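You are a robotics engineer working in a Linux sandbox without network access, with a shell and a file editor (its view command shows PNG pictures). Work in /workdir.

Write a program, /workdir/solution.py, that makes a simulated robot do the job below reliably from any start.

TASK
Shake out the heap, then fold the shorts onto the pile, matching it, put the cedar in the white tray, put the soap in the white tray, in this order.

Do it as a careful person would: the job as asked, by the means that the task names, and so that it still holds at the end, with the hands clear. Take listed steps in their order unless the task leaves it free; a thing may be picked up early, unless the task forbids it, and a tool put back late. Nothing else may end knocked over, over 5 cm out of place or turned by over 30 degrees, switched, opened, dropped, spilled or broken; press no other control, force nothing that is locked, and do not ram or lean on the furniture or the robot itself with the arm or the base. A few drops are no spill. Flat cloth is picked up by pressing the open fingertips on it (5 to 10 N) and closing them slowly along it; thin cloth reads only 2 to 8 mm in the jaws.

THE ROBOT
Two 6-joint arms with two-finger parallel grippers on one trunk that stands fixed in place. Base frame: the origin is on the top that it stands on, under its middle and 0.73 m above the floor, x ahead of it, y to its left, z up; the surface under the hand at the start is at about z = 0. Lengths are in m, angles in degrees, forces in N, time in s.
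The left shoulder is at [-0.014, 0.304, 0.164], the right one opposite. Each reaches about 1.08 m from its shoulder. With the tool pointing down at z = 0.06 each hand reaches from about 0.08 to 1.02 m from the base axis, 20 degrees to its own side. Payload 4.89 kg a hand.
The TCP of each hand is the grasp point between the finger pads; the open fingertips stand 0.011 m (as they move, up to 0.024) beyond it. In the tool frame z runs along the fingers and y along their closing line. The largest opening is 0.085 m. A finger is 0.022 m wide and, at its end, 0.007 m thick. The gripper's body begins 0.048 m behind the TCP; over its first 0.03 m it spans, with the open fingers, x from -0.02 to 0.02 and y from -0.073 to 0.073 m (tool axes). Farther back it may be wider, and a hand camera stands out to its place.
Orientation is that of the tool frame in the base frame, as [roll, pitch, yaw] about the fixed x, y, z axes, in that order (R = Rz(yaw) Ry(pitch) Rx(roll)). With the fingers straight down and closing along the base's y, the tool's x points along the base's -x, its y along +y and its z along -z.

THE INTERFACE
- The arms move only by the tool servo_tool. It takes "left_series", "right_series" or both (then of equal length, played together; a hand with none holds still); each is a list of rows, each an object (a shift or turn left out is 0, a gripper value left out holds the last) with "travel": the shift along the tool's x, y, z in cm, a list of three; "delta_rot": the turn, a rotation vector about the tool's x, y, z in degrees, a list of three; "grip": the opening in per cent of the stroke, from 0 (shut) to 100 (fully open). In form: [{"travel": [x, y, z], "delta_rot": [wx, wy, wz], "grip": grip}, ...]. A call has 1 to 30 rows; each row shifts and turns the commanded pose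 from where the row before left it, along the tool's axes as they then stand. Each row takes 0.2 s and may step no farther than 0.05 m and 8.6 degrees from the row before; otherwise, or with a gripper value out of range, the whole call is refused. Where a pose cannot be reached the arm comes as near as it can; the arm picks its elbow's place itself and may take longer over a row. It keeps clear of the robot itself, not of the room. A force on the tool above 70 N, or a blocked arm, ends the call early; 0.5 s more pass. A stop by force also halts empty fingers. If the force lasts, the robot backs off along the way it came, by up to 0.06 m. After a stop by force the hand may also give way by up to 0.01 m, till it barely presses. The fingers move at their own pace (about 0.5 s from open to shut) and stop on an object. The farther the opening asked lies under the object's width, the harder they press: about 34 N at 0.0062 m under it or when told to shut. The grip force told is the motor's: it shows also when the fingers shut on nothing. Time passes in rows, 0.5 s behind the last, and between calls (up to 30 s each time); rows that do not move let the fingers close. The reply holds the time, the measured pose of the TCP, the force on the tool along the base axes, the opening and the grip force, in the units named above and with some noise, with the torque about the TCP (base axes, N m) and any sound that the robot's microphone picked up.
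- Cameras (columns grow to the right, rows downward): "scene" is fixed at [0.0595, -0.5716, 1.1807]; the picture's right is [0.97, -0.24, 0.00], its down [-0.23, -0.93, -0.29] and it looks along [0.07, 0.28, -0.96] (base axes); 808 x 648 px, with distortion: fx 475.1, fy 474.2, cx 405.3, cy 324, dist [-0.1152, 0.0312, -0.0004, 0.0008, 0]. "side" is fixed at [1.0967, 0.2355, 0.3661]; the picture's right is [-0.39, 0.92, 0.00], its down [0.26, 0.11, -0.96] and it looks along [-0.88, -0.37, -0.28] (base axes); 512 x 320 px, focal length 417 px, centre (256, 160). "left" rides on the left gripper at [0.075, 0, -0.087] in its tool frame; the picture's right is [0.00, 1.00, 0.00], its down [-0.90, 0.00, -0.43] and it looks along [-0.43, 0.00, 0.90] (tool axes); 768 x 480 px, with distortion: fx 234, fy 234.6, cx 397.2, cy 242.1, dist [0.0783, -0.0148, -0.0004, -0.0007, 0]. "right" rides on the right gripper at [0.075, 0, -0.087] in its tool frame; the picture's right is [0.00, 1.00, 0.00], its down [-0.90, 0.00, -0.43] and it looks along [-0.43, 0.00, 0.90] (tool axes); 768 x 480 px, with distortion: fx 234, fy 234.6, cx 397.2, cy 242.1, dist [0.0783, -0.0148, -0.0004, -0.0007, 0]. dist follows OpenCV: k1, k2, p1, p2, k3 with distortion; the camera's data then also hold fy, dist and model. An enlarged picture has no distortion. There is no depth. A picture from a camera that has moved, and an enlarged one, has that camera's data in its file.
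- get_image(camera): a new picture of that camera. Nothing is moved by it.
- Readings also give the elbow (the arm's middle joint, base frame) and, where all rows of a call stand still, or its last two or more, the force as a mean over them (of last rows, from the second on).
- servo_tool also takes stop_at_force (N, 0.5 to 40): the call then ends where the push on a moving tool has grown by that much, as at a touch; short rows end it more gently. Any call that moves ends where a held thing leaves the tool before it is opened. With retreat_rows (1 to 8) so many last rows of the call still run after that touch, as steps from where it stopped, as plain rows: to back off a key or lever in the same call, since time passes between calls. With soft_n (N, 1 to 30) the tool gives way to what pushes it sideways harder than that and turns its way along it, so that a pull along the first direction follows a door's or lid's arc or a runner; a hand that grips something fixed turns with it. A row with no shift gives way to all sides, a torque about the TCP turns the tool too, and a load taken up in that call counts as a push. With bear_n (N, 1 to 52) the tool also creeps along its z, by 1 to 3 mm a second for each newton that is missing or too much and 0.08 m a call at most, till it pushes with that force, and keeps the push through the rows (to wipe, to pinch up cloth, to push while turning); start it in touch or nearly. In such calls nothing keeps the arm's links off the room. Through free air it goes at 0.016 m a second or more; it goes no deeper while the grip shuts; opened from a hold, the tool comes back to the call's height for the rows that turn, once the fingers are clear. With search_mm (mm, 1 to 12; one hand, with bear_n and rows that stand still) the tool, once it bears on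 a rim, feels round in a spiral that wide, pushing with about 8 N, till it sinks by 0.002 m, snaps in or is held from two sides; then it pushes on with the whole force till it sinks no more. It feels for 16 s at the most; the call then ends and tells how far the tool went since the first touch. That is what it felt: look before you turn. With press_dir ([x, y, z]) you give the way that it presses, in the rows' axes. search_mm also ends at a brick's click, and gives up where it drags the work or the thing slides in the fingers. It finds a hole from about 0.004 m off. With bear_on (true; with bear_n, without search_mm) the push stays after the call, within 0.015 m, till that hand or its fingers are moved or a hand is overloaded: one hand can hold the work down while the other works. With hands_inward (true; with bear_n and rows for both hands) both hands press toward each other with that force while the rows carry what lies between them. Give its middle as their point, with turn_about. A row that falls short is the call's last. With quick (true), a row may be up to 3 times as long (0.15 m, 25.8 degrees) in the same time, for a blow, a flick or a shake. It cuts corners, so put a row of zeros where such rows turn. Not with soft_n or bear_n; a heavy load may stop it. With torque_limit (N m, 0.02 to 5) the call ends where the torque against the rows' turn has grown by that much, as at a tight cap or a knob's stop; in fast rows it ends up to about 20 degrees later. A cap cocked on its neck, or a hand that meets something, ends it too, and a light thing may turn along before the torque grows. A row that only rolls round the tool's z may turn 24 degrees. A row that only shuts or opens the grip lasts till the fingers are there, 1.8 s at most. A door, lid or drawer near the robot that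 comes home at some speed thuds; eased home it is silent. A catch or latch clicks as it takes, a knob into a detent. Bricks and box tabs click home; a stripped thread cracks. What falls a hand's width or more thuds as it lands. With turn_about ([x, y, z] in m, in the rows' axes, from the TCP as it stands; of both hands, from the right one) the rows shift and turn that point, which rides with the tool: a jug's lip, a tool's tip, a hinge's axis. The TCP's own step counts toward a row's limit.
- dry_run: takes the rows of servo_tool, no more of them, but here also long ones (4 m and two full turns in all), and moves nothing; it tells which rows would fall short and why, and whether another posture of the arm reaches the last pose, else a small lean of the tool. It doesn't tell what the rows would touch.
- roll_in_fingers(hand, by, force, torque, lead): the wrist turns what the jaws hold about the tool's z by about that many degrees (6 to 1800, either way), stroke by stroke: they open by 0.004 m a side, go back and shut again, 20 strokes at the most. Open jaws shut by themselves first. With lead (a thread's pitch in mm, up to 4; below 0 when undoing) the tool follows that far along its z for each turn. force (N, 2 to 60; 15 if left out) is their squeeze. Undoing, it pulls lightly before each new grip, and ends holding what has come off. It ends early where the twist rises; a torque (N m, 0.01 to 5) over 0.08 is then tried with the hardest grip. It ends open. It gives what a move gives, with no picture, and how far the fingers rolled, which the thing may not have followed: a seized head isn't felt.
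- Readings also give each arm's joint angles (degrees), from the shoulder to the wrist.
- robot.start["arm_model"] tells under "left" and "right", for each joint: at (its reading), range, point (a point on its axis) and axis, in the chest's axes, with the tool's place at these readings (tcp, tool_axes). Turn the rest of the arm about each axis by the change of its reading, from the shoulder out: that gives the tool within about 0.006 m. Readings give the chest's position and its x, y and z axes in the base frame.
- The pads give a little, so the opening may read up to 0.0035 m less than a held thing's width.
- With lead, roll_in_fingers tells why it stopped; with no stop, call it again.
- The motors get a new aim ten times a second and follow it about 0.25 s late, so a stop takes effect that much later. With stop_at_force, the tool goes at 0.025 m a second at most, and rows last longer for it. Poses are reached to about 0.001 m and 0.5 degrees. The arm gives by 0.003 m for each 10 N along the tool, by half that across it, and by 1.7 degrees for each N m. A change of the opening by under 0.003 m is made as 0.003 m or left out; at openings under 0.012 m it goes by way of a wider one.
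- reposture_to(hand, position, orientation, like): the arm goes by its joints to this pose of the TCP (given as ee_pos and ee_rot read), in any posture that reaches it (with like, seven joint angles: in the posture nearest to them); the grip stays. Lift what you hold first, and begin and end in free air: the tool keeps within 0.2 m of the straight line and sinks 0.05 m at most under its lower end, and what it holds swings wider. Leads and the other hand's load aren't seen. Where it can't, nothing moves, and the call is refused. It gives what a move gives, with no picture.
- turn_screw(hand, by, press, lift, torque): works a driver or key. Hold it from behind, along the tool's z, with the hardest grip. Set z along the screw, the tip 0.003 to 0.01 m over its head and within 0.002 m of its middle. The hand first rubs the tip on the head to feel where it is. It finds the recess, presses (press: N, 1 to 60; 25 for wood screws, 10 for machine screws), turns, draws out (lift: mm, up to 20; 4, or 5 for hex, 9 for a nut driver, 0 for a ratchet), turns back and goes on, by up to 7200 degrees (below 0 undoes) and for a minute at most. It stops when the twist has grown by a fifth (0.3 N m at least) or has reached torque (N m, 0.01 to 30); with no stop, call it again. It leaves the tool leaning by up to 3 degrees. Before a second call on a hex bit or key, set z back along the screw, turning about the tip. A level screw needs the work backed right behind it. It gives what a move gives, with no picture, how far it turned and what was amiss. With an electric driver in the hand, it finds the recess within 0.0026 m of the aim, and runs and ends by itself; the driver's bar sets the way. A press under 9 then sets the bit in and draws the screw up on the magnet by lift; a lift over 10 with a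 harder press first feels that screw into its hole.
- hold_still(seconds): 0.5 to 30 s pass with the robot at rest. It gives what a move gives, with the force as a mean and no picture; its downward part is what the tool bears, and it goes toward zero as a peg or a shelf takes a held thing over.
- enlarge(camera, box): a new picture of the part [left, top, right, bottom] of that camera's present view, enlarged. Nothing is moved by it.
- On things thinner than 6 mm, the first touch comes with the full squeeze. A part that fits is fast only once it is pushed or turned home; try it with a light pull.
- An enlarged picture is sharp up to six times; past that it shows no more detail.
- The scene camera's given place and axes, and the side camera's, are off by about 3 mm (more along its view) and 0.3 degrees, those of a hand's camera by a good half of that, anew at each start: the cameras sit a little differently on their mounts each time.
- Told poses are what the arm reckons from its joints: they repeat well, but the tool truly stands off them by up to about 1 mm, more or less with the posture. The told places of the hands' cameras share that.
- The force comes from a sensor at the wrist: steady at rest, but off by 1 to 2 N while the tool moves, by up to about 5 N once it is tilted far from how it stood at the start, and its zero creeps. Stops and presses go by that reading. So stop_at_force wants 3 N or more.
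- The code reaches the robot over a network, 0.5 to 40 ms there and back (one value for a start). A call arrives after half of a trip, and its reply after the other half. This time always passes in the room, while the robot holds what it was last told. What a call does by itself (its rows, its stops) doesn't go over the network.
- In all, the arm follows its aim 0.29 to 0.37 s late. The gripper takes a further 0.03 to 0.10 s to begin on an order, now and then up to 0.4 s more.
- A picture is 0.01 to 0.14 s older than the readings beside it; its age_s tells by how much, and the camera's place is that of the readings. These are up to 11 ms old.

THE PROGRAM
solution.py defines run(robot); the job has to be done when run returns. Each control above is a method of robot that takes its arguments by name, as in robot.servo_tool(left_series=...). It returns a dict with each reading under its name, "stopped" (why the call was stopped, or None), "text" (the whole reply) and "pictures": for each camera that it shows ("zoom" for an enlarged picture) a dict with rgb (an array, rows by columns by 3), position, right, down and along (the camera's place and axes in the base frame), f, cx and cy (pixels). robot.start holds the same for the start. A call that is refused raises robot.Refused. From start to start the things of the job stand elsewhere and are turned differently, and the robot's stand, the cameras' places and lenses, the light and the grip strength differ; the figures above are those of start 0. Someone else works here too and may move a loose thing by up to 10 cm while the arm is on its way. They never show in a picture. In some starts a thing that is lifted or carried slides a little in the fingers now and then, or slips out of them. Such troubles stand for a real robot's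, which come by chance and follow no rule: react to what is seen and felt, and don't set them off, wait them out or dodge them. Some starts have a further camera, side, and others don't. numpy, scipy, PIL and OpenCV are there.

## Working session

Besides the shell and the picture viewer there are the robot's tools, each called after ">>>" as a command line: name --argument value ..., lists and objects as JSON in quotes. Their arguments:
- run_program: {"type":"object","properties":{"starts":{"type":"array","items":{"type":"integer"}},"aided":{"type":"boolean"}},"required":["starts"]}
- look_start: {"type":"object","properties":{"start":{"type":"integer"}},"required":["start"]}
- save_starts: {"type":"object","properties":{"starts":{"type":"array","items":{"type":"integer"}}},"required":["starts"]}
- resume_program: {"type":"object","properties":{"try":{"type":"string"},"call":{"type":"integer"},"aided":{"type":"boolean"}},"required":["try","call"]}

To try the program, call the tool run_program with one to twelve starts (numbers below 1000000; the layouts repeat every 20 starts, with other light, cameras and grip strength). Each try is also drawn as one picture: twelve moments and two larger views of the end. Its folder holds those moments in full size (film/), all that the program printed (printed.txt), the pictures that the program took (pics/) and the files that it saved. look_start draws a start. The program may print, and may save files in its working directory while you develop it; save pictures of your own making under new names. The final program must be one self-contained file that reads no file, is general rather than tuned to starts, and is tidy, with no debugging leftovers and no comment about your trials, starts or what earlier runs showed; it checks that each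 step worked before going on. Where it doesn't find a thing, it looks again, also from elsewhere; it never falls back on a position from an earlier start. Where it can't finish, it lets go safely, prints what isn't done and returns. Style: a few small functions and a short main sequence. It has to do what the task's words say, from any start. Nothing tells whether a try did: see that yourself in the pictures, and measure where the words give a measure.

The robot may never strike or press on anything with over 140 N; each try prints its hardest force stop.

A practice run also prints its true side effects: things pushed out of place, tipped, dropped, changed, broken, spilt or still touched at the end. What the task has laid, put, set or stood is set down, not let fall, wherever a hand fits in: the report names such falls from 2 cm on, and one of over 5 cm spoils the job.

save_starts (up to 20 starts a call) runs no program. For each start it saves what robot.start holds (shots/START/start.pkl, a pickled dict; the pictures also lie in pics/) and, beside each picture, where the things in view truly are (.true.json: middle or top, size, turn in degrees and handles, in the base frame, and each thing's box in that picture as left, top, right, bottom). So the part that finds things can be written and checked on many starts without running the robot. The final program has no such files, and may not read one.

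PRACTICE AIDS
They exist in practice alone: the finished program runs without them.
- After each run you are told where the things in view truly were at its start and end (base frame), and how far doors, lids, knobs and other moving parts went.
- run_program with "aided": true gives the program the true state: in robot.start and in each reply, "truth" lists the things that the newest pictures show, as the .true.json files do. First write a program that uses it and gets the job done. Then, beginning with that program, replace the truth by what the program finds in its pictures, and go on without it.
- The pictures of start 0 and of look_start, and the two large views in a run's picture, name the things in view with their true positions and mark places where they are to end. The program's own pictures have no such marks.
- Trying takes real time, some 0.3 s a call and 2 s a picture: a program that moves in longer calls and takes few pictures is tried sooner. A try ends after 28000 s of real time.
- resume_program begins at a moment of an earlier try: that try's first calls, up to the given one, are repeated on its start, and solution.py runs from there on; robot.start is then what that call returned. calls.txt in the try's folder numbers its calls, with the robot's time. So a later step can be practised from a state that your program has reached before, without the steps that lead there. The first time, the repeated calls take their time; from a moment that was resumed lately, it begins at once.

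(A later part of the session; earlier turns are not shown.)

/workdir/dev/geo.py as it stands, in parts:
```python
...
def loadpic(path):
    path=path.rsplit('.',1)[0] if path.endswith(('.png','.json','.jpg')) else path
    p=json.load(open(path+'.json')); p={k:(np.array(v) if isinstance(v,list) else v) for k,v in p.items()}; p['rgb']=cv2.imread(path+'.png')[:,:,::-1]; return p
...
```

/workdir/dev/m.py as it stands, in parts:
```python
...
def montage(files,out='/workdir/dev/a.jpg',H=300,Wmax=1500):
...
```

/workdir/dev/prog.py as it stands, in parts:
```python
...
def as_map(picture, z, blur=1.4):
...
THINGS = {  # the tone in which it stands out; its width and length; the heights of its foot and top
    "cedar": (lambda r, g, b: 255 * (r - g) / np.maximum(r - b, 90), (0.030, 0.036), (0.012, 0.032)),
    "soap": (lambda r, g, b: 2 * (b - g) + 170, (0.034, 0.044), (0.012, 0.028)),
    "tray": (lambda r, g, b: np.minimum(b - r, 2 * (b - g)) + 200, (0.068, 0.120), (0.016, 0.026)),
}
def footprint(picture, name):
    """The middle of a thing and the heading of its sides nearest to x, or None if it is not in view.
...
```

>>> run_program --starts '[100,101,102,103,104,105,106,107,108,109,110,111]' --aided true

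```text
start 100: the program ran to its end; ended at 64 s after 54 calls; force stops 0; side effects: none; picture: runs/025_start100/film.png
truly, at the start (base frame, m): green shorts middle [0.299, -0.319, 0.033], its own corners (two of the hem, then the upper outer ends) [[0.253, -0.309, 0.001], [0.262, -0.438, 0.001], [0.367, -0.437, 0.006], [0.392, -0.289, 0.002]], the middle of its top edge [0.319, -0.395, 0.001], 18% lying open; cedar middle [0.481, -0.028, 0.02], turned 100.0 degrees; cedar dish top [0.467, 0.186, 0.012], turned 94.0 degrees; soap middle [0.476, 0.052, 0.018], turned 85.0 degrees; linen board middle [0.317, 0.082, 0.004], turned 94.0 degrees; folded orange shorts middle [0.264, 0.082, 0.032], turned 95.0 degrees; white tray middle [0.467, 0.186, 0.017], turned 94.0 degrees; folded orange shorts middle [0.283, 0.082, 0.016], turned 92.0 degrees
truly, at the end (base frame, m): green shorts middle [0.299, -0.319, 0.033], its own corners (two of the hem, then the upper outer ends) [[0.253, -0.309, 0.001], [0.262, -0.438, 0.001], [0.367, -0.437, 0.006], [0.392, -0.289, 0.002]], the middle of its top edge [0.319, -0.395, 0.001], 18% lying open; cedar middle [0.465, 0.213, 0.024], turned -174.0 degrees; cedar dish top [0.468, 0.182, 0.012], turned 94.0 degrees; soap middle [0.472, 0.155, 0.022], turned 94.0 degrees; white tray middle [0.468, 0.182, 0.017], turned 94.0 degrees; linen board middle [0.317, 0.082, 0.004], turned 94.0 degrees; folded orange shorts middle [0.283, 0.082, 0.016], turned 92.0 degrees; folded orange shorts middle [0.264, 0.082, 0.032], turned 95.0 degrees
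Trying again (the fingers did not get round the cedar).
Trying again (the fingers missed the cedar).

start 101: the program ran to its end; ended at 37 s after 30 calls; force stops 0; side effects: none; picture: runs/025_start101/film.png
truly, at the start (base frame, m): green shorts middle [0.299, -0.319, 0.033], its own corners (two of the hem, then the upper outer ends) [[0.253, -0.309, 0.001], [0.262, -0.438, 0.001], [0.367, -0.437, 0.006], [0.392, -0.289, 0.002]], the middle of its top edge [0.319, -0.395, 0.001], 18% lying open; cedar middle [0.458, -0.009, 0.02], turned 89.0 degrees; cedar dish top [0.486, 0.204, 0.012], turned 83.0 degrees; soap middle [0.469, 0.07, 0.018], turned 74.0 degrees; folded orange shorts middle [0.267, 0.141, 0.032], turned 84.0 degrees; folded orange shorts middle [0.286, 0.133, 0.016], turned 81.0 degrees; linen board middle [0.318, 0.13, 0.004], turned 83.0 degrees; white tray middle [0.486, 0.204, 0.017], turned 83.0 degrees
truly, at the end (base frame, m): green shorts middle [0.299, -0.319, 0.033], its own corners (two of the hem, then the upper outer ends) [[0.253, -0.309, 0.001], [0.262, -0.438, 0.001], [0.367, -0.437, 0.006], [0.392, -0.289, 0.002]], the middle of its top edge [0.319, -0.395, 0.001], 18% lying open; cedar middle [0.492, 0.23, 0.024], turned 83.0 degrees; cedar dish top [0.487, 0.204, 0.012], turned 83.0 degrees; soap middle [0.485, 0.179, 0.022], turned 82.0 degrees; white tray middle [0.487, 0.204, 0.017], turned 83.0 degrees; linen board middle [0.318, 0.13, 0.004], turned 83.0 degrees; folded orange shorts middle [0.267, 0.141, 0.032], turned 84.0 degrees; folded orange shorts middle [0.286, 0.133, 0.016], turned 81.0 degrees

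start 102: the program ran to its end; ended at 47 s after 38 calls; force stops 0; side effects: none; picture: runs/025_start102/film.png
truly, at the start (base frame, m): green shorts middle [0.311, -0.361, 0.033], its own corners (two of the hem, then the upper outer ends) [[0.357, -0.371, 0.001], [0.348, -0.242, 0.001], [0.243, -0.243, 0.006], [0.218, -0.391, 0.002]], the middle of its top edge [0.291, -0.285, 0.001], 18% lying open; cedar middle [0.488, 0.013, 0.02], turned 101.0 degrees; cedar dish top [0.468, 0.227, 0.012], turned 95.0 degrees; soap middle [0.48, 0.093, 0.018], turned 86.0 degrees; white tray middle [0.468, 0.227, 0.017], turned 95.0 degrees; linen board middle [0.32, 0.118, 0.004], turned 95.0 degrees; folded orange shorts middle [0.268, 0.117, 0.032], turned 97.0 degrees; folded orange shorts middle [0.286, 0.117, 0.016], turned 94.0 degrees
truly, at the end (base frame, m): green shorts middle [0.311, -0.361, 0.033], its own corners (two of the hem, then the upper outer ends) [[0.357, -0.371, 0.001], [0.348, -0.242, 0.001], [0.243, -0.243, 0.006], [0.218, -0.391, 0.002]], the middle of its top edge [0.291, -0.285, 0.001], 18% lying open; cedar middle [0.464, 0.297, 0.024], turned 95.0 degrees; cedar dish top [0.464, 0.28, 0.012], turned 95.0 degrees; soap middle [0.465, 0.202, 0.018], turned 95.0 degrees; white tray middle [0.464, 0.28, 0.017], turned 95.0 degrees; linen board middle [0.32, 0.118, 0.004], turned 95.0 degrees; folded orange shorts middle [0.268, 0.117, 0.032], turned 97.0 degrees; folded orange shorts middle [0.286, 0.117, 0.016], turned 94.0 degrees
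Stopped (not in view: tray). Not done: putting the soap in the tray

start 103: the program ran to its end; ended at 41 s after 30 calls; force stops 0; side effects: none; picture: runs/025_start103/film.png
truly, at the start (base frame, m): green shorts middle [0.311, -0.311, 0.033], its own corners (two of the hem, then the upper outer ends) [[0.357, -0.321, 0.001], [0.348, -0.192, 0.001], [0.243, -0.193, 0.006], [0.218, -0.341, 0.002]], the middle of its top edge [0.291, -0.235, 0.001], 18% lying open; cedar middle [0.466, -0.027, 0.02], turned 91.0 degrees; cedar dish top [0.483, 0.188, 0.012], turned 85.0 degrees; soap middle [0.472, 0.053, 0.018], turned 76.0 degrees; folded orange shorts middle [0.267, 0.113, 0.032], turned 87.0 degrees; folded orange shorts middle [0.288, 0.11, 0.016], turned 84.0 degrees; linen board middle [0.319, 0.106, 0.004], turned 85.0 degrees; white tray middle [0.483, 0.188, 0.017], turned 85.0 degrees
truly, at the end (base frame, m): green shorts middle [0.311, -0.311, 0.033], its own corners (two of the hem, then the upper outer ends) [[0.357, -0.321, 0.001], [0.348, -0.192, 0.001], [0.243, -0.193, 0.006], [0.218, -0.341, 0.002]], the middle of its top edge [0.291, -0.235, 0.001], 18% lying open; cedar middle [0.486, 0.214, 0.024], turned 87.0 degrees; cedar dish top [0.483, 0.187, 0.012], turned 86.0 degrees; soap middle [0.483, 0.163, 0.022], turned 86.0 degrees; white tray middle [0.483, 0.187, 0.017], turned 86.0 degrees; linen board middle [0.319, 0.106, 0.004], turned 85.0 degrees; folded orange shorts middle [0.267, 0.113, 0.032], turned 87.0 degrees; folded orange shorts middle [0.288, 0.11, 0.016], turned 84.0 degrees

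start 104: the program ran to its end; ended at 39 s after 30 calls; force stops 0; side effects: none; picture: runs/025_start104/film.png
truly, at the start (base frame, m): green shorts middle [0.311, -0.361, 0.033], its own corners (two of the hem, then the upper outer ends) [[0.357, -0.371, 0.001], [0.348, -0.242, 0.001], [0.243, -0.243, 0.006], [0.218, -0.391, 0.002]], the middle of its top edge [0.291, -0.285, 0.001], 18% lying open; cedar middle [0.488, -0.019, 0.02], turned 101.0 degrees; cedar dish top [0.468, 0.195, 0.012], turned 95.0 degrees; soap middle [0.481, 0.061, 0.018], turned 86.0 degrees; folded orange shorts middle [0.268, 0.085, 0.032], turned 97.0 degrees; folded orange shorts middle [0.287, 0.085, 0.016], turned 94.0 degrees; linen board middle [0.321, 0.086, 0.004], turned 95.0 degrees; white tray middle [0.468, 0.195, 0.017], turned 95.0 degrees
truly, at the end (base frame, m): green shorts middle [0.311, -0.361, 0.033], its own corners (two of the hem, then the upper outer ends) [[0.357, -0.371, 0.001], [0.348, -0.242, 0.001], [0.243, -0.243, 0.006], [0.218, -0.391, 0.002]], the middle of its top edge [0.291, -0.285, 0.001], 18% lying open; cedar middle [0.468, 0.22, 0.024], turned 95.0 degrees; cedar dish top [0.469, 0.192, 0.012], turned 95.0 degrees; soap middle [0.473, 0.167, 0.022], turned 95.0 degrees; white tray middle [0.469, 0.192, 0.017], turned 95.0 degrees; linen board middle [0.321, 0.086, 0.004], turned 95.0 degrees; folded orange shorts middle [0.268, 0.085, 0.032], turned 97.0 degrees; folded orange shorts middle [0.287, 0.085, 0.016], turned 94.0 degrees

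start 105: the program ran to its end; ended at 38 s after 30 calls; force stops 0; side effects: none; picture: runs/025_start105/film.png
truly, at the start (base frame, m): green shorts middle [0.311, -0.311, 0.033], its own corners (two of the hem, then the upper outer ends) [[0.357, -0.321, 0.001], [0.348, -0.192, 0.001], [0.243, -0.193, 0.006], [0.218, -0.341, 0.002]], the middle of its top edge [0.291, -0.235, 0.001], 18% lying open; cedar middle [0.491, 0.022, 0.02], turned 102.0 degrees; cedar dish top [0.469, 0.236, 0.012], turned 96.0 degrees; soap middle [0.483, 0.102, 0.018], turned 87.0 degrees; folded orange shorts middle [0.271, 0.124, 0.032], turned 97.0 degrees; folded orange shorts middle [0.289, 0.124, 0.016], turned 95.0 degrees; linen board middle [0.323, 0.126, 0.004], turned 96.0 degrees
truly, at the end (base frame, m): green shorts middle [0.311, -0.311, 0.033], its own corners (two of the hem, then the upper outer ends) [[0.357, -0.321, 0.001], [0.348, -0.192, 0.001], [0.243, -0.193, 0.006], [0.218, -0.341, 0.002]], the middle of its top edge [0.291, -0.235, 0.001], 18% lying open; cedar middle [0.469, 0.263, 0.024], turned 96.0 degrees; cedar dish top [0.47, 0.236, 0.012], turned 96.0 degrees; soap middle [0.474, 0.213, 0.022], turned 96.0 degrees; white tray middle [0.47, 0.236, 0.017], turned 96.0 degrees; linen board middle [0.323, 0.126, 0.004], turned 96.0 degrees; folded orange shorts middle [0.271, 0.124, 0.032], turned 97.0 degrees; folded orange shorts middle [0.289, 0.124, 0.016], turned 95.0 degrees

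start 106: the program ran to its end; ended at 36 s after 30 calls; force stops 0; side effects: none; picture: runs/025_start106/film.png
truly, at the start (base frame, m): green shorts middle [0.299, -0.269, 0.033], its own corners (two of the hem, then the upper outer ends) [[0.253, -0.259, 0.001], [0.262, -0.388, 0.001], [0.367, -0.387, 0.006], [0.392, -0.239, 0.002]], the middle of its top edge [0.319, -0.345, 0.001], 18% lying open; cedar middle [0.486, 0.066, 0.02], turned 101.0 degrees; cedar dish top [0.467, 0.281, 0.012], turned 95.0 degrees; soap middle [0.479, 0.146, 0.018], turned 86.0 degrees
truly, at the end (base frame, m): green shorts middle [0.299, -0.269, 0.033], its own corners (two of the hem, then the upper outer ends) [[0.253, -0.259, 0.001], [0.262, -0.388, 0.001], [0.367, -0.387, 0.006], [0.392, -0.239, 0.002]], the middle of its top edge [0.319, -0.345, 0.001], 18% lying open; cedar middle [0.465, 0.308, 0.024], turned 95.0 degrees; cedar dish top [0.467, 0.281, 0.012], turned 95.0 degrees; soap middle [0.47, 0.257, 0.022], turned 95.0 degrees; white tray middle [0.467, 0.281, 0.017], turned 95.0 degrees; linen board middle [0.319, 0.172, 0.004], turned 95.0 degrees; folded orange shorts middle [0.267, 0.171, 0.032], turned 96.0 degrees; folded orange shorts middle [0.285, 0.171, 0.016], turned 94.0 degrees

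start 107: the program ran to its end; ended at 39 s after 30 calls; force stops 0; side effects: none; picture: runs/025_start107/film.png
truly, at the start (base frame, m): green shorts middle [0.299, -0.269, 0.033], its own corners (two of the hem, then the upper outer ends) [[0.253, -0.259, 0.001], [0.262, -0.388, 0.001], [0.367, -0.387, 0.006], [0.392, -0.239, 0.002]], the middle of its top edge [0.319, -0.345, 0.001], 18% lying open; cedar middle [0.495, 0.019, 0.02], turned 104.0 degrees; cedar dish top [0.466, 0.232, 0.012], turned 98.0 degrees; soap middle [0.484, 0.098, 0.018], turned 89.0 degrees; folded orange shorts middle [0.271, 0.113, 0.032], turned 99.0 degrees; linen board middle [0.323, 0.116, 0.004], turned 98.0 degrees; folded orange shorts middle [0.289, 0.112, 0.016], turned 96.0 degrees; white tray middle [0.466, 0.232, 0.017], turned 98.0 degrees
truly, at the end (base frame, m): green shorts middle [0.299, -0.269, 0.033], its own corners (two of the hem, then the upper outer ends) [[0.253, -0.259, 0.001], [0.262, -0.388, 0.001], [0.367, -0.387, 0.006], [0.392, -0.239, 0.002]], the middle of its top edge [0.319, -0.345, 0.001], 18% lying open; cedar middle [0.466, 0.258, 0.024], turned 99.0 degrees; cedar dish top [0.466, 0.231, 0.012], turned 98.0 degrees; soap middle [0.47, 0.207, 0.022], turned 98.0 degrees; white tray middle [0.466, 0.231, 0.017], turned 98.0 degrees; linen board middle [0.323, 0.116, 0.004], turned 98.0 degrees; folded orange shorts middle [0.271, 0.113, 0.032], turned 99.0 degrees; folded orange shorts middle [0.289, 0.112, 0.016], turned 96.0 degrees

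start 108: the program ran to its end; ended at 50 s after 40 calls; force stops 0; side effects: none; picture: runs/025_start108/film.png
truly, at the start (base frame, m): green shorts middle [0.299, -0.319, 0.033], its own corners (two of the hem, then the upper outer ends) [[0.253, -0.309, 0.001], [0.262, -0.438, 0.001], [0.367, -0.437, 0.006], [0.392, -0.289, 0.002]], the middle of its top edge [0.319, -0.395, 0.001], 18% lying open; cedar middle [0.467, -0.05, 0.02], turned 93.0 degrees; cedar dish top [0.479, 0.164, 0.012], turned 87.0 degrees; soap middle [0.471, 0.03, 0.018], turned 78.0 degrees; linen board middle [0.317, 0.078, 0.004], turned 87.0 degrees; white tray middle [0.479, 0.164, 0.017], turned 87.0 degrees; folded orange shorts middle [0.265, 0.085, 0.032], turned 88.0 degrees; folded orange shorts middle [0.285, 0.084, 0.016], turned 85.0 degrees
truly, at the end (base frame, m): green shorts middle [0.299, -0.319, 0.033], its own corners (two of the hem, then the upper outer ends) [[0.253, -0.309, 0.001], [0.262, -0.438, 0.001], [0.367, -0.437, 0.006], [0.392, -0.289, 0.002]], the middle of its top edge [0.319, -0.395, 0.001], 18% lying open; cedar middle [0.483, 0.189, 0.024], turned 88.0 degrees; cedar dish top [0.479, 0.164, 0.012], turned 87.0 degrees; soap middle [0.48, 0.138, 0.022], turned 87.0 degrees; white tray middle [0.479, 0.164, 0.017], turned 87.0 degrees; linen board middle [0.317, 0.078, 0.004], turned 87.0 degrees; folded orange shorts middle [0.265, 0.085, 0.032], turned 88.0 degrees; folded orange shorts middle [0.285, 0.084, 0.016], turned 85.0 degrees
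Stopped (not in view: soap). Not done: putting the soap in the tray

start 109: the program ran to its end; ended at 38 s after 30 calls; force stops 0; side effects: none; picture: runs/025_start109/film.png
truly, at the start (base frame, m): green shorts middle [0.299, -0.269, 0.033], its own corners (two of the hem, then the upper outer ends) [[0.253, -0.259, 0.001], [0.262, -0.388, 0.001], [0.367, -0.387, 0.006], [0.392, -0.239, 0.002]], the middle of its top edge [0.319, -0.345, 0.001], 18% lying open; cedar middle [0.464, 0.042, 0.02], turned 90.0 degrees; cedar dish top [0.487, 0.256, 0.012], turned 84.0 degrees; soap middle [0.472, 0.121, 0.018], turned 75.0 degrees; folded orange shorts middle [0.269, 0.187, 0.032], turned 85.0 degrees; folded orange shorts middle [0.288, 0.181, 0.016], turned 83.0 degrees; linen board middle [0.32, 0.178, 0.004], turned 84.0 degrees
truly, at the end (base frame, m): green shorts middle [0.299, -0.269, 0.033], its own corners (two of the hem, then the upper outer ends) [[0.253, -0.259, 0.001], [0.262, -0.388, 0.001], [0.367, -0.387, 0.006], [0.392, -0.239, 0.002]], the middle of its top edge [0.319, -0.345, 0.001], 18% lying open; cedar middle [0.492, 0.278, 0.024], turned 84.0 degrees; cedar dish top [0.487, 0.251, 0.012], turned 84.0 degrees; soap middle [0.486, 0.223, 0.022], turned 83.0 degrees; white tray middle [0.487, 0.251, 0.017], turned 84.0 degrees; linen board middle [0.32, 0.178, 0.004], turned 84.0 degrees; folded orange shorts middle [0.269, 0.187, 0.032], turned 85.0 degrees; folded orange shorts middle [0.288, 0.181, 0.016], turned 83.0 degrees

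start 110: the program ran to its end; ended at 38 s after 30 calls; force stops 0; side effects: none; picture: runs/025_start110/film.png
truly, at the start (base frame, m): green shorts middle [0.311, -0.311, 0.033], its own corners (two of the hem, then the upper outer ends) [[0.357, -0.321, 0.001], [0.348, -0.192, 0.001], [0.243, -0.193, 0.006], [0.218, -0.341, 0.002]], the middle of its top edge [0.291, -0.235, 0.001], 18% lying open; cedar middle [0.466, 0.025, 0.02], turned 92.0 degrees; cedar dish top [0.48, 0.24, 0.012], turned 86.0 degrees; soap middle [0.471, 0.105, 0.018], turned 77.0 degrees; linen board middle [0.317, 0.156, 0.004], turned 86.0 degrees; folded orange shorts middle [0.266, 0.163, 0.032], turned 87.0 degrees; folded orange shorts middle [0.286, 0.16, 0.016], turned 85.0 degrees; white tray middle [0.48, 0.24, 0.017], turned 86.0 degrees
truly, at the end (base frame, m): green shorts middle [0.311, -0.311, 0.033], its own corners (two of the hem, then the upper outer ends) [[0.357, -0.321, 0.001], [0.348, -0.192, 0.001], [0.243, -0.193, 0.006], [0.218, -0.341, 0.002]], the middle of its top edge [0.291, -0.235, 0.001], 18% lying open; cedar middle [0.483, 0.267, 0.024], turned 87.0 degrees; cedar dish top [0.481, 0.24, 0.012], turned 86.0 degrees; soap middle [0.48, 0.217, 0.022], turned 86.0 degrees; white tray middle [0.481, 0.24, 0.017], turned 86.0 degrees; linen board middle [0.317, 0.156, 0.004], turned 86.0 degrees; folded orange shorts middle [0.266, 0.163, 0.032], turned 87.0 degrees; folded orange shorts middle [0.286, 0.16, 0.016], turned 85.0 degrees

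start 111: the program ran to its end; ended at 40 s after 30 calls; force stops 0; side effects: none; picture: runs/025_start111/film.png
truly, at the start (base frame, m): green shorts middle [0.299, -0.319, 0.033], its own corners (two of the hem, then the upper outer ends) [[0.253, -0.309, 0.001], [0.262, -0.438, 0.001], [0.367, -0.437, 0.006], [0.392, -0.289, 0.002]], the middle of its top edge [0.319, -0.395, 0.001], 18% lying open; cedar middle [0.466, 0.012, 0.02], turned 92.0 degrees; cedar dish top [0.483, 0.226, 0.012], turned 86.0 degrees; soap middle [0.472, 0.091, 0.018], turned 77.0 degrees; white tray middle [0.483, 0.226, 0.017], turned 86.0 degrees; linen board middle [0.319, 0.143, 0.004], turned 86.0 degrees; folded orange shorts middle [0.267, 0.151, 0.032], turned 87.0 degrees; folded orange shorts middle [0.287, 0.148, 0.016], turned 84.0 degrees
truly, at the end (base frame, m): green shorts middle [0.299, -0.319, 0.033], its own corners (two of the hem, then the upper outer ends) [[0.253, -0.309, 0.001], [0.262, -0.438, 0.001], [0.367, -0.437, 0.006], [0.392, -0.289, 0.002]], the middle of its top edge [0.319, -0.395, 0.001], 18% lying open; cedar middle [0.489, 0.249, 0.024], turned 87.0 degrees; cedar dish top [0.482, 0.222, 0.012], turned 86.0 degrees; soap middle [0.482, 0.194, 0.022], turned 86.0 degrees; white tray middle [0.482, 0.222, 0.017], turned 86.0 degrees; linen board middle [0.319, 0.143, 0.004], turned 86.0 degrees; folded orange shorts middle [0.267, 0.151, 0.032], turned 87.0 degrees; folded orange shorts middle [0.287, 0.148, 0.016], turned 84.0 degrees
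```

```bash
cd /workdir/dev; for s in 102 100; do echo == $s; grep -v "   T " ../runs/025_start$s/log.txt | grep -v "^   r" | sed 's/ rt=[0-9]* [0-9:]* / /; s/<put_in_tray<<lambda>//; s/J \[.*//; s/stopped in row.*/STOP/' | paste -sd' ' | sed 's/ #/\n#/g; s/  */ /g' | cut -c1-230 | head -42; done
```

```text
== 102
#1 servo move<look_at_table t=3.1 l [0.45 0.22 0.3 ] F [0.6, -0.8, 0.4] w 0.0853 0.2 
#2 get_i picture<look_at_table t=None right O [('cedar', [0.488, 0.013, 0.02], 101.0, 0), ('soap', [0.48, 0.093, 0.018], 86.0, 0), ('white', [0.468, 0.227, 0.017], 95.0, 0)]
#3 servo move<find t=5.0 l [0.521 0.121 0.24 ] F [0.8, -0.9, 0.5] w 0.0853 0.1 
#4 get_i picture<find t=None left O [('cedar', [0.488, 0.013, 0.02], 101.0, 0), ('soap', [0.48, 0.093, 0.018], 86.0, 0), ('white', [0.468, 0.227, 0.017], 95.0, 0)]
#5 servo move<pick t=7.1 l [0.485 0.017 0.096] F [0.4, -0.7, 0.4] w 0.0505 0.0 
#6 get_i picture<pick t=None left O [('cedar', [0.488, 0.013, 0.02], 101.0, 0), ('soap', [0.48, 0.093, 0.018], 86.0, 0), ('white', [0.468, 0.227, 0.017], 95.0, 0)]
#7 servo move<pick t=8.2 l [0.483 0.014 0.074] F [0.9, -0.3, 0.5] w 0.0505 0.0 
#8 servo touch_down<pick t=11.1 STOP l [0.483 0.014 0.029] F [0.6, -0.7, 1.2] w 0.0505 0.1 
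#9 servo move<pick t=12.0 l [0.483 0.014 0.039] F [0.6, -1.0, 0.2] w 0.0505 0.1 
#10 servo grip<pick t=13.1 l [0.483 0.014 0.04 ] F [0.5, -0.9, 0.5] w 0.03 23.7 
#11 servo move<carry t=15.2 l [0.463 0.25 0.076] F [0.5, -0.4, -0.2] w 0.03 24.0 
#12 servo touch_down t=17.5 STOP l [0.464 0.25 0.043] F [0.3, -0.4, 0.1] w 0.03 23.1 
#13 servo grip<let_go t=18.6 l [0.463 0.25 0.043] F [0.1, -0.4, -0.1] w 0.0381 0.2 
#14 servo move<let_go t=19.7 l [0.463 0.25 0.114] F [0.7, 0.1, 0.2] w 0.0381 0.1 
#15 servo move<find t=21.6 l [0.52 0.12 0.239] F [0.6, -0.8, -0.2] w 0.0848 0.1 
#16 get_i picture<find t=None left O [('cedar', [0.468, 0.25, 0.024], 95.0, 0), ('soap', [0.48, 0.093, 0.018], 86.0, 0), ('white', [0.468, 0.227, 0.017], 95.0, 0)]
#17 servo move<find t=22.9 l [0.521 0.12 0.24 ] F [0.6, -1.1, -0.1] w 0.0848 0.1 
#18 get_i picture<find t=None left O [('cedar', [0.468, 0.25, 0.024], 95.0, 0), ('soap', [0.48, 0.093, 0.018], 86.0, 0), ('white', [0.468, 0.227, 0.017], 95.0, 0)]
#19 servo move<pick t=24.8 l [0.477 0.096 0.096] F [0.5, -0.5, 0.3] w 0.0581 0.1 
#20 get_i picture<pick t=None left O [('cedar', [0.468, 0.25, 0.024], 95.0, 0), ('soap', [0.48, 0.093, 0.018], 86.0, 0), ('white', [0.468, 0.227, 0.017], 95.0, 0)]
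#21 servo move<pick t=25.9 l [0.476 0.094 0.075] F [0.3, -0.4, 0.5] w 0.0581 0.0 
#22 servo touch_down<pick t=28.8 STOP l [0.477 0.094 0.028] F [0.4, 0.1, 1.6] w 0.0581 0.1 
#23 servo move<pick t=29.7 l [0.476 0.094 0.038] F [0.5, -0.8, -0.1] w 0.0581 0.1 
#24 servo grip<pick t=30.8 l [0.476 0.094 0.039] F [0.4, -0.1, 0.3] w 0.034 23.6 
#25 servo move<carry t=32.3 l [0.467 0.203 0.074] F [0.6, -1.1, -0.1] w 0.034 24.0 
#26 servo touch_down t=33.6 STOP l [0.467 0.203 0.067] F [0.7, -0.8, -0.4] w 0.034 23.9 
#27 servo grip<let_go t=34.7 l [0.467 0.203 0.067] F [0.6, -1.0, 0.3] w 0.0429 0.0 
#28 servo move<let_go t=35.8 l [0.467 0.203 0.137] F [0.8, -1.4, -0.2] w 0.0429 0.1 
#29 servo move<find t=37.3 l [0.52 0.12 0.239] F [0.7, -1.1, -0.7] w 0.0853 0.1 
#30 get_i picture<find t=None left O [('cedar', [0.464, 0.297, 0.024], 95.0, 0), ('soap', [0.465, 0.202, 0.018], 95.0, 0), ('white', [0.464, 0.28, 0.017], 95.0, 0)]
#31 servo move<find t=39.2 l [ 0.529 -0.001 0.141] F [0.7, -1.0, 0.0] w 0.0853 0.0 
#32 get_i picture<find t=None left O [('cedar', [0.464, 0.297, 0.024], 95.0, 0), ('soap', [0.465, 0.202, 0.018], 95.0, 0), ('white', [0.464, 0.28, 0.017], 95.0, 0)]
#33 servo move<find t=41.4 l [0.531 0.23 0.139] F [1.0, -0.8, 0.2] w 0.0853 0.1 
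#34 get_i picture<find t=None left O [('cedar', [0.464, 0.297, 0.024], 95.0, 0), ('soap', [0.465, 0.202, 0.018], 95.0, 0), ('white', [0.464, 0.28, 0.017], 95.0, 0)]
#35 servo move<find t=43.9 l [ 0.42 -0.08 0.24] F [0.7, -1.0, -0.2] w 0.0853 0.1 
#36 get_i picture<find t=None left O [('cedar', [0.464, 0.297, 0.024], 95.0, 0), ('soap', [0.465, 0.202, 0.018], 95.0, 0), ('white', [0.464, 0.28, 0.017], 95.0, 0)]
#37 servo move<find t=46.6 l [0.418 0.28 0.239] F [0.6, -1.1, 0.3] w 0.0853 0.2 
#38 get_i picture<find t=None left O [('cedar', [0.464, 0.297, 0.024], 95.0, 0), ('soap', [0.465, 0.202, 0.018], 95.0, 0), ('white', [0.464, 0.28, 0.017], 95.0, 0)]
== 100
#1 servo move<look_at_table t=2.0 l [0.449 0.22 0.3 ] F [0.2, -0.4, 0.1] w 0.0851 0.1 
#2 get_i picture<look_at_table t=None right O [('cedar', [0.481, -0.028, 0.02], 100.0, 0), ('soap', [0.476, 0.052, 0.018], 85.0, 0), ('white', [0.467, 0.186, 0.017], 94.0, 0)]
#3 servo move<find t=3.8 l [0.52 0.12 0.239] F [-0.5, -0.6, -0.6] w 0.0851 0.1 
#4 get_i picture<find t=None left O [('cedar', [0.481, -0.028, 0.02], 100.0, 0), ('soap', [0.476, 0.052, 0.018], 85.0, 0), ('white', [0.467, 0.186, 0.017], 94.0, 0)]
#5 servo move<pick t=5.9 l [ 0.478 -0.026 0.096] F [0.2, 0.2, 0.1] w 0.0506 0.1 
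#6 get_i picture<pick t=None left O [('cedar', [0.488, 0.001, 0.02], 101.0, 0), ('soap', [0.476, 0.052, 0.018], 85.0, 0), ('white', [0.467, 0.186, 0.017], 94.0, 0)]
#7 servo move<pick t=6.9 l [ 0.476 -0.025 0.075] F [0.6, -0.2, 0.5] w 0.0506 0.1 
#8 servo touch_down<pick t=8.7 STOP l [ 0.477 -0.025 0.053] F [-0.2, -0.5, 1.6] w 0.0506 0.5 
#9 servo grip<let_go t=9.7 l [ 0.477 -0.025 0.053] F [-0.2, -0.4, 0.4] w 0.0582 0.1 
#10 servo move<let_go t=10.7 l [ 0.477 -0.025 0.123] F [-0.1, -0.1, -0.2] w 0.0582 0.2 
#11 servo move<find t=12.3 l [0.52 0.12 0.24] F [0.1, -0.8, -0.7] w 0.0851 0.1 
#12 get_i picture<find t=None left O [('cedar', [0.488, 0.001, 0.02], 100.0, 0), ('soap', [0.476, 0.052, 0.018], 85.0, 0), ('white', [0.467, 0.186, 0.017], 94.0, 0)]
#13 servo move<pick t=14.2 l [0.484 0.003 0.094] F [-0.2, -0.1, -0.4] w 0.0506 0.1 
#14 get_i picture<pick t=None left O [('cedar', [0.488, 0.001, 0.02], 100.0, 0), ('soap', [0.476, 0.052, 0.018], 85.0, 0), ('white', [0.467, 0.186, 0.017], 94.0, 0)]
#15 servo move<pick t=15.2 l [ 0.484 -0. 0.075] F [0.3, 0.0, 0.1] w 0.0506 0.0 
#16 servo touch_down<pick t=17.4 STOP l [ 0.485 -0.001 0.043] F [0.1, -0.1, 0.7] w 0.0506 0.3 
#17 servo move<pick t=18.2 l [ 0.484 -0. 0.054] F [-0.4, 0.3, 0.2] w 0.0506 0.0 
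#18 servo grip<pick t=19.6 l [0.485 0. 0.056] F [-2.1, 1.2, 5.7] w 0.0 21.9 
#19 servo grip<let_go t=21.0 l [0.484 0. 0.056] F [-0.4, 0.4, 1.3] w 0.008 0.0 
#20 servo move<let_go t=22.0 l [ 0.484 -0. 0.124] F [-0.3, 0.3, -0.3] w 0.008 0.2 
#21 servo move<find t=23.4 l [0.52 0.12 0.239] F [0.1, -1.0, -1.3] w 0.0851 0.0 
#22 get_i picture<find t=None left O [('cedar', [0.488, 0.002, 0.02], 100.0, 0), ('soap', [0.476, 0.052, 0.018], 85.0, 0), ('white', [0.467, 0.186, 0.017], 94.0, 0)]
#23 servo move<pick t=25.4 l [0.483 0.008 0.095] F [0.0, 0.5, -0.9] w 0.0499 0.0 
#24 get_i picture<pick t=None left O [('cedar', [0.488, 0.002, 0.02], 100.0, 0), ('soap', [0.476, 0.052, 0.018], 85.0, 0), ('white', [0.467, 0.186, 0.017], 94.0, 0)]
#25 servo move<pick t=27.3 l [0.416 0.223 0.094] F [0.6, -0.4, -0.5] w 0.0499 0.1 
#26 get_i picture<pick t=None left O [('cedar', [0.488, 0.002, 0.02], 100.0, 0), ('soap', [0.476, 0.052, 0.018], 85.0, 0), ('white', [0.467, 0.186, 0.017], 94.0, 0)]
#27 servo move<pick t=29.2 l [0.484 0.004 0.094] F [0.4, 0.2, -0.6] w 0.0499 0.0 
#28 get_i picture<pick t=None left O [('cedar', [0.488, 0.002, 0.02], 100.0, 0), ('soap', [0.476, 0.052, 0.018], 85.0, 0), ('white', [0.467, 0.186, 0.017], 94.0, 0)]
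#29 servo move<pick t=32.0 l [0.486 0.001 0.076] F [0.4, -0.4, 0.6] w 0.0499 0.1 
#30 servo touch_down<pick t=34.9 STOP l [0.486 0.001 0.029] F [0.1, -0.2, 0.9] w 0.0499 0.0 
#31 servo move<pick t=35.7 l [0.485 0.001 0.04 ] F [-0.1, 0.0, -0.3] w 0.0499 0.0 
#32 servo grip<pick t=37.2 l [0.485 0.001 0.04 ] F [-0.2, 0.3, 0.1] w 0.0358 31.7 
#33 servo move<carry t=40.2 l [0.465 0.208 0.076] F [-0.2, -0.5, -0.2] w 0.0358 31.7 
#34 servo touch_down t=42.4 STOP l [0.466 0.207 0.044] F [0.2, 0.3, 1.1] w 0.0358 31.8 
#35 servo grip<let_go t=43.4 l [0.466 0.207 0.044] F [-0.3, 0.6, 0.0] w 0.0442 0.1 
#36 servo move<let_go t=44.3 l [0.465 0.207 0.114] F [0.0, -0.2, -0.5] w 0.0442 0.0 
#37 servo move<find t=45.7 l [0.521 0.121 0.24 ] F [0.4, -0.6, -0.5] w 0.0851 0.0 
#38 get_i picture<find t=None left O [('cedar', [0.466, 0.207, 0.024], -176.0, 0), ('soap', [0.476, 0.052, 0.018], 85.0, 0), ('white', [0.467, 0.186, 0.017], 94.0, 0)]
#39 servo move<find t=46.8 l [0.52 0.119 0.24 ] F [0.8, -0.8, -0.3] w 0.0851 0.1 
#40 get_i picture<find t=None left O [('cedar', [0.466, 0.207, 0.024], -176.0, 0), ('soap', [0.476, 0.052, 0.018], 85.0, 0), ('white', [0.467, 0.186, 0.017], 94.0, 0)]
#41 servo move<pick t=48.5 l [0.475 0.051 0.095] F [0.3, 0.1, -0.1] w 0.0582 0.1 
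#42 get_i picture<pick t=None left O [('cedar', [0.466, 0.207, 0.024], -176.0, 0), ('soap', [0.476, 0.052, 0.018], 85.0, 0), ('white', [0.467, 0.186, 0.017], 94.0, 0)]
```

```bash
cd /workdir/dev; python3 m.py -h 300 $(ls ../runs/025_start102/pics/*left.png | sed -n 2,8p) $(ls ../runs/025_start108/pics/*left.png | sed -n 7,8p)
```

```text
(no output)
```

View /workdir/dev/a.jpg

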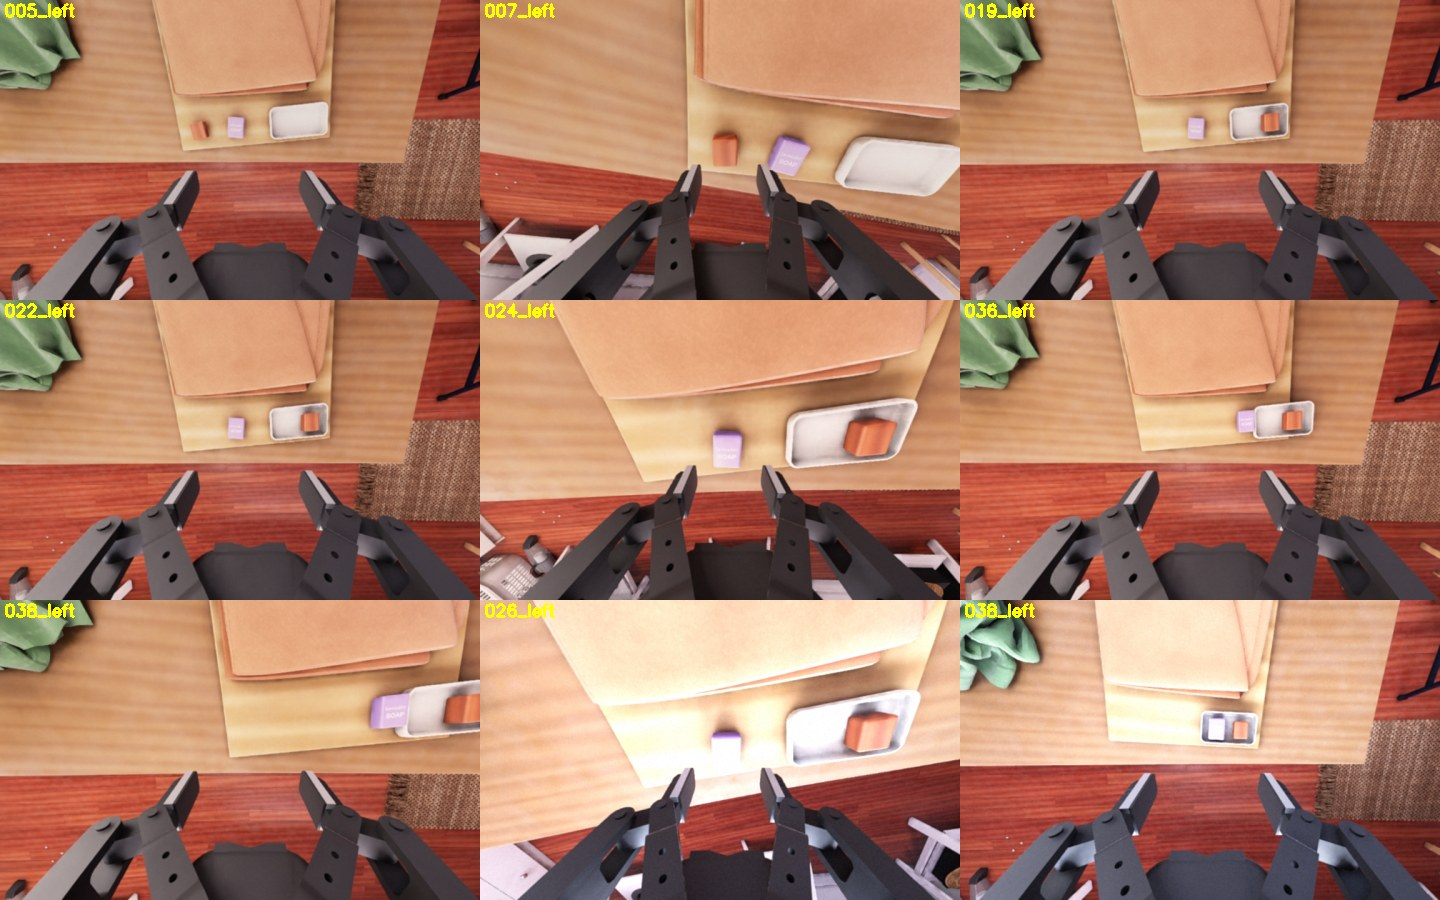

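```bash
cd /workdir/dev; ls ../runs/025_start102/film; python3 - <<'E'
import cv2,glob,m
fs=sorted(glob.glob('/workdir/runs/025_start102/film/*'))
print([cv2.imread(f).shape for f in fs][:2])
m.montage(fs[6:10],H=560)
E
```

```text
00_0s.png
01_5s.png
02_11s.png
03_11s.png
04_18s.png
05_23s.png
06_29s.png
07_35s.png
08_41s.png
09_41s.png
10_47s.png
11_47s.png
[(400, 640, 3), (400, 640, 3)]
```

View /workdir/dev/a.jpg

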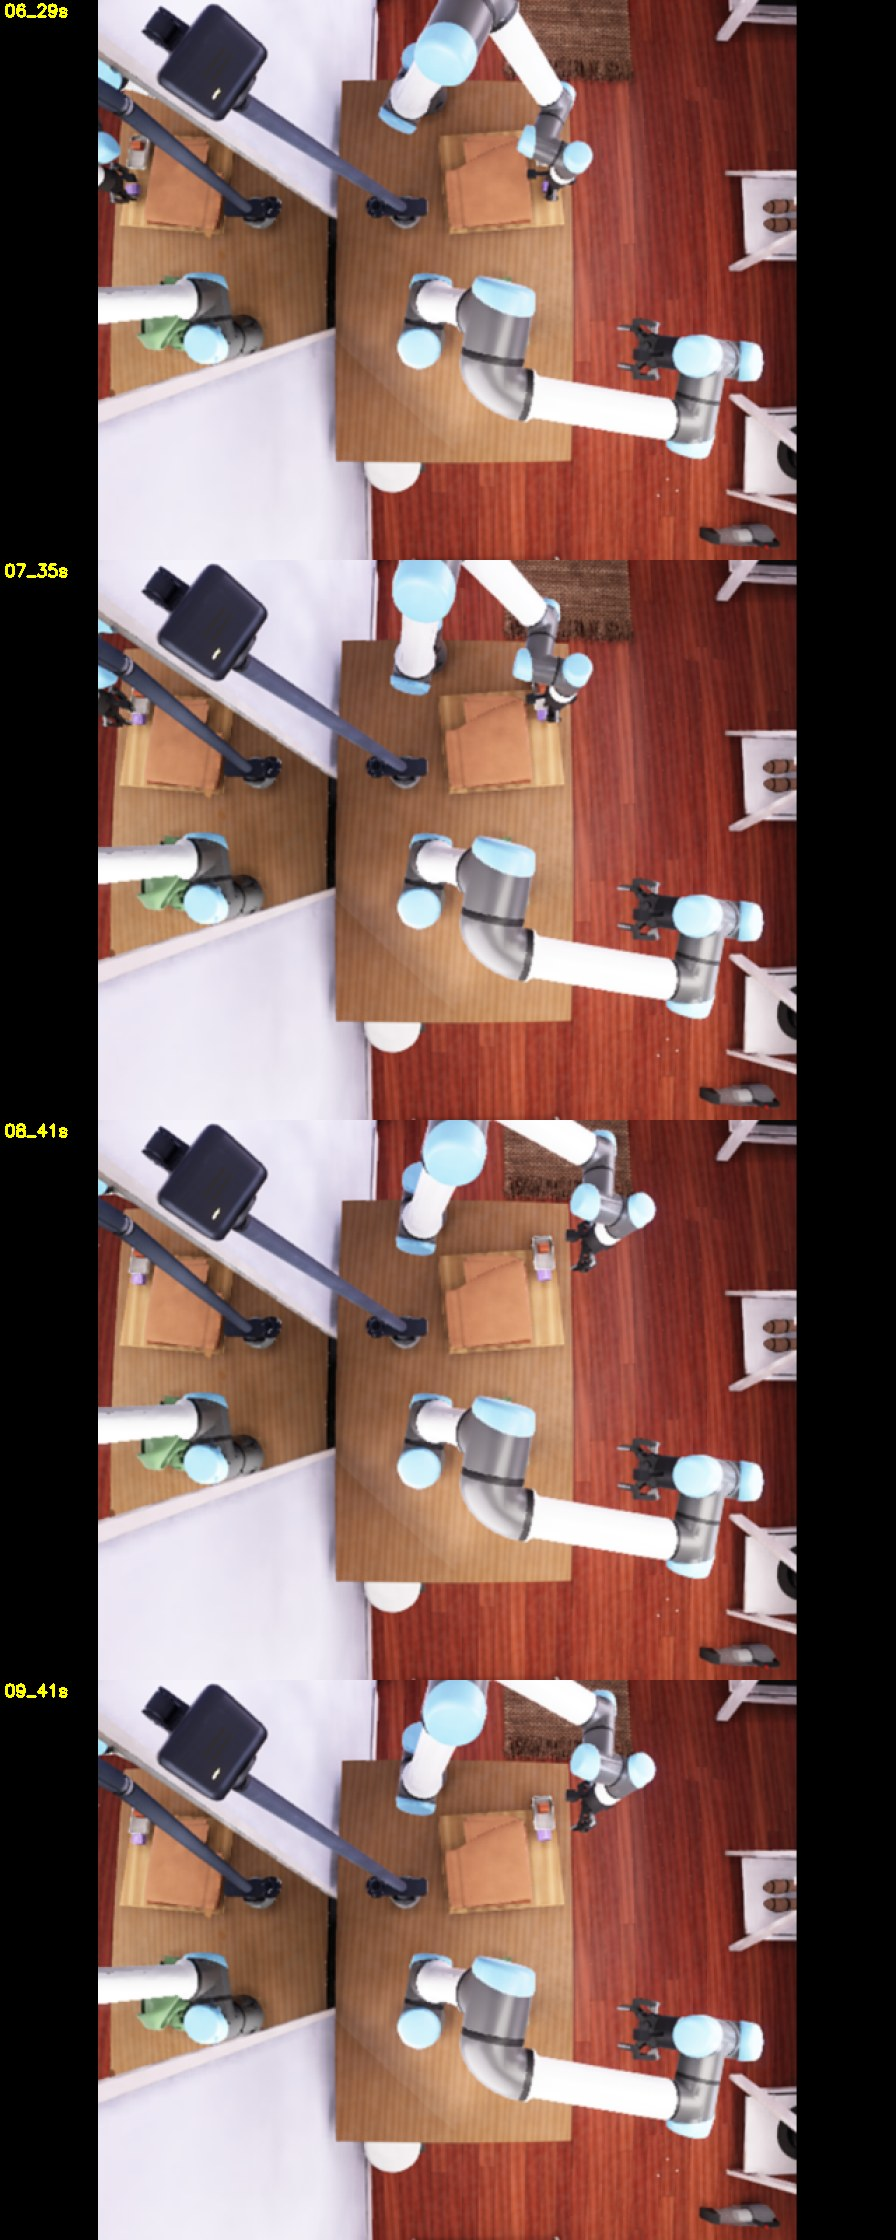

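```bash
cd /workdir/dev; cat > t15.py <<'E'
import prog,geo,glob,json,sys,os,numpy as np,pickle
from multiprocessing import Pool
def data():
    out=[]
    for d in sorted(glob.glob('/workdir/runs/0[2-9]*')):
        if not os.path.exists(d+'/log.txt'): continue
        calls=[l for l in open(d+'/log.txt') if l.startswith('#') and 'get_i' in l]
        pics=[f for f in sorted(glob.glob(d+'/pics/*.png'),key=lambda f:int(os.path.basename(f).split('_')[0])) if '/000_' not in f]
        if len(calls)!=len(pics): continue
        for c,f in zip(calls,pics):
            tf=d+'/truth_%03d.json'%int(c.split()[0][1:])
            if ('picture<find<' in c or 'picture<pick' in c or 'picture<find ' in c) and os.path.exists(tf):
                T={x['name'].split()[-1]:x for x in json.load(open(tf)) if x['name'] in('cedar','soap','white tray')}
                out.append((f,'pick' if '<pick' in c else 'find',T))
    return out
def one(a):
    f,kind,T=a; p=geo.loadpic(f); res=[]
    for n in('cedar','soap','tray'):
        if n not in T: continue
        c=np.array(T[n]['centre']); intray=n!='tray' and 'tray' in T and np.linalg.norm(c[:2]-T['tray']['centre'][:2])<0.04
        rel=c-p['position']; dist=np.linalg.norm(rel[:2])
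        if kind=='pick' and abs(rel[1])>0.06: continue
        if kind=='find' and abs(rel[1])>0.8*-rel[2]: continue
        r=prog.footprint(p,n)
        res.append((f[14:].replace('/pics','').replace('_left.png',''),kind,n,intray,None if r is None else (r[0]-c[:2]).round(4),None if r is None else round((r[1]-T[n]['yaw']+45)%90-45,1)))
    return res
if __name__=='__main__':
    D=data(); print(len(D))
    with Pool(os.cpu_count()) as P: R=sum(P.map(one,D),[])
    for kind in('find','pick'):
      for n in('cedar','soap','tray'):
        for it in(False,True):
            S=[r for r in R if r[1:4]==(kind,n,it)]
            if not S: continue
            ok=[r for r in S if r[4] is not None and np.linalg.norm(r[4])<0.012]; E=np.array([[*r[4],r[5]] for r in ok])
            print(kind,n,it,len(S),'mean',E.mean(0).round(4),'max',abs(E).max(0),'MISS',[r[0] for r in S if r[4] is None],'FALSE',[(r[0],r[4]) for r in S if r[4] is not None and np.linalg.norm(r[4])>=0.012])
E
nproc; time python3 t15.py
```

```text
2
124
find cedar False 21 mean [-0.0016  0.0027  0.525 ] max [5.40e-03 5.00e-03 1.06e+01] MISS ['025_start108/004'] FALSE []
find cedar True 58 mean [-0.0004  0.0004  0.1276] max [0.0033 0.0039 3.    ] MISS [] FALSE []
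find soap False 60 mean [-0.0009  0.0007  0.4533] max [0.0053 0.004  4.    ] MISS [] FALSE []
find soap True 22 mean [-3.000e-04 -4.000e-04 -5.688e-01] max [4.0e-03 3.4e-03 4.0e+00] MISS ['025_start100/062', '025_start108/038', '025_start108/041', '025_start108/043', '025_start108/045', '025_start108/048'] FALSE []
find tray False 81 mean [-0.0005 -0.0013  0.0857] max [0.0054 0.0047 0.9   ] MISS ['025_start102/036', '025_start102/041', '025_start102/046', '025_start108/048'] FALSE []
pick cedar False 21 mean [-2.300e-03  2.000e-04 -4.842e-01] max [5.0e-03 2.5e-03 3.0e+00] MISS ['025_start100/007'] FALSE [('025_start100/028', array([-0.072 ,  0.2215]))]
pick soap False 19 mean [-0.0018  0.0001 -0.0105] max [0.0053 0.0042 1.4   ] MISS [] FALSE []/workdir/dev/t15.py:36: RuntimeWarning: Mean of empty slice.
  print(kind,n,it,len(S),'mean',E.mean(0).round(4),'max',abs(E).max(0),'MISS',[r[0] for r in S if r[4] is None],'FALSE',[(r[0],r[4]) for r in S if r[4] is not None and np.linalg.norm(r[4])>=0.012])
numpy/_core/_methods.py:144: RuntimeWarning: invalid value encountered in scalar divide
  ret = ret.dtype.type(ret / rcount)
Traceback (most recent call last):
  File "/workdir/dev/t15.py", line 36, in <module>
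    print(kind,n,it,len(S),'mean',E.mean(0).round(4),'max',abs(E).max(0),'MISS',[r[0] for r in S if r[4] is None],'FALSE',[(r[0],r[4]) for r in S if r[4] is not None and np.linalg.norm(r[4])>=0.012])
                                                           ~~~~~~~~~~^^^
ValueError: zero-size array to reduction operation maximum which has no identity

real	0m32.063s
user	0m49.573s
sys	0m5.786s
```

```bash
cd /workdir/dev; sed -i 's/            print(kind,n,it,len(S)/            if len(E): print(kind,n,it,len(S)/' t15.py; cat > tone.py <<'E'
import prog,geo,sys,numpy as np,cv2,m
ims=[]
for a in sys.argv[1:]:
    n,f=a.split(':'); p=geo.loadpic('/workdir/runs/%s/pics/%s_left.png'%tuple(f.split('/')))
    t,size,hs=prog.THINGS[n]
    M=[prog.as_map(p,z) for z in hs]; tone=np.min([t(*cv2.split(x)) for x in M],0)
    cut=lambda x:np.ascontiguousarray(x[380:560,780:1200][::-1,::-1])
    A=cut(np.uint8(M[1].clip(0,255))[:,:,::-1]); B=cv2.applyColorMap(cut(np.uint8(tone.clip(0,255))),cv2.COLORMAP_TURBO)
    im=np.vstack([A,B]); cv2.putText(im,a,(3,14),0,0.5,(0,0,0),1); ims.append(im)
m.montage(ims,H=400)
E
python3 tone.py cedar:025_start108/004 cedar:025_start100/007 cedar:025_start100/028 soap:025_start100/062 soap:025_start108/038 soap:025_start108/043 tray:025_start102/036 tray:025_start102/041 tray:025_start108/048
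```

```text
(no output)
```

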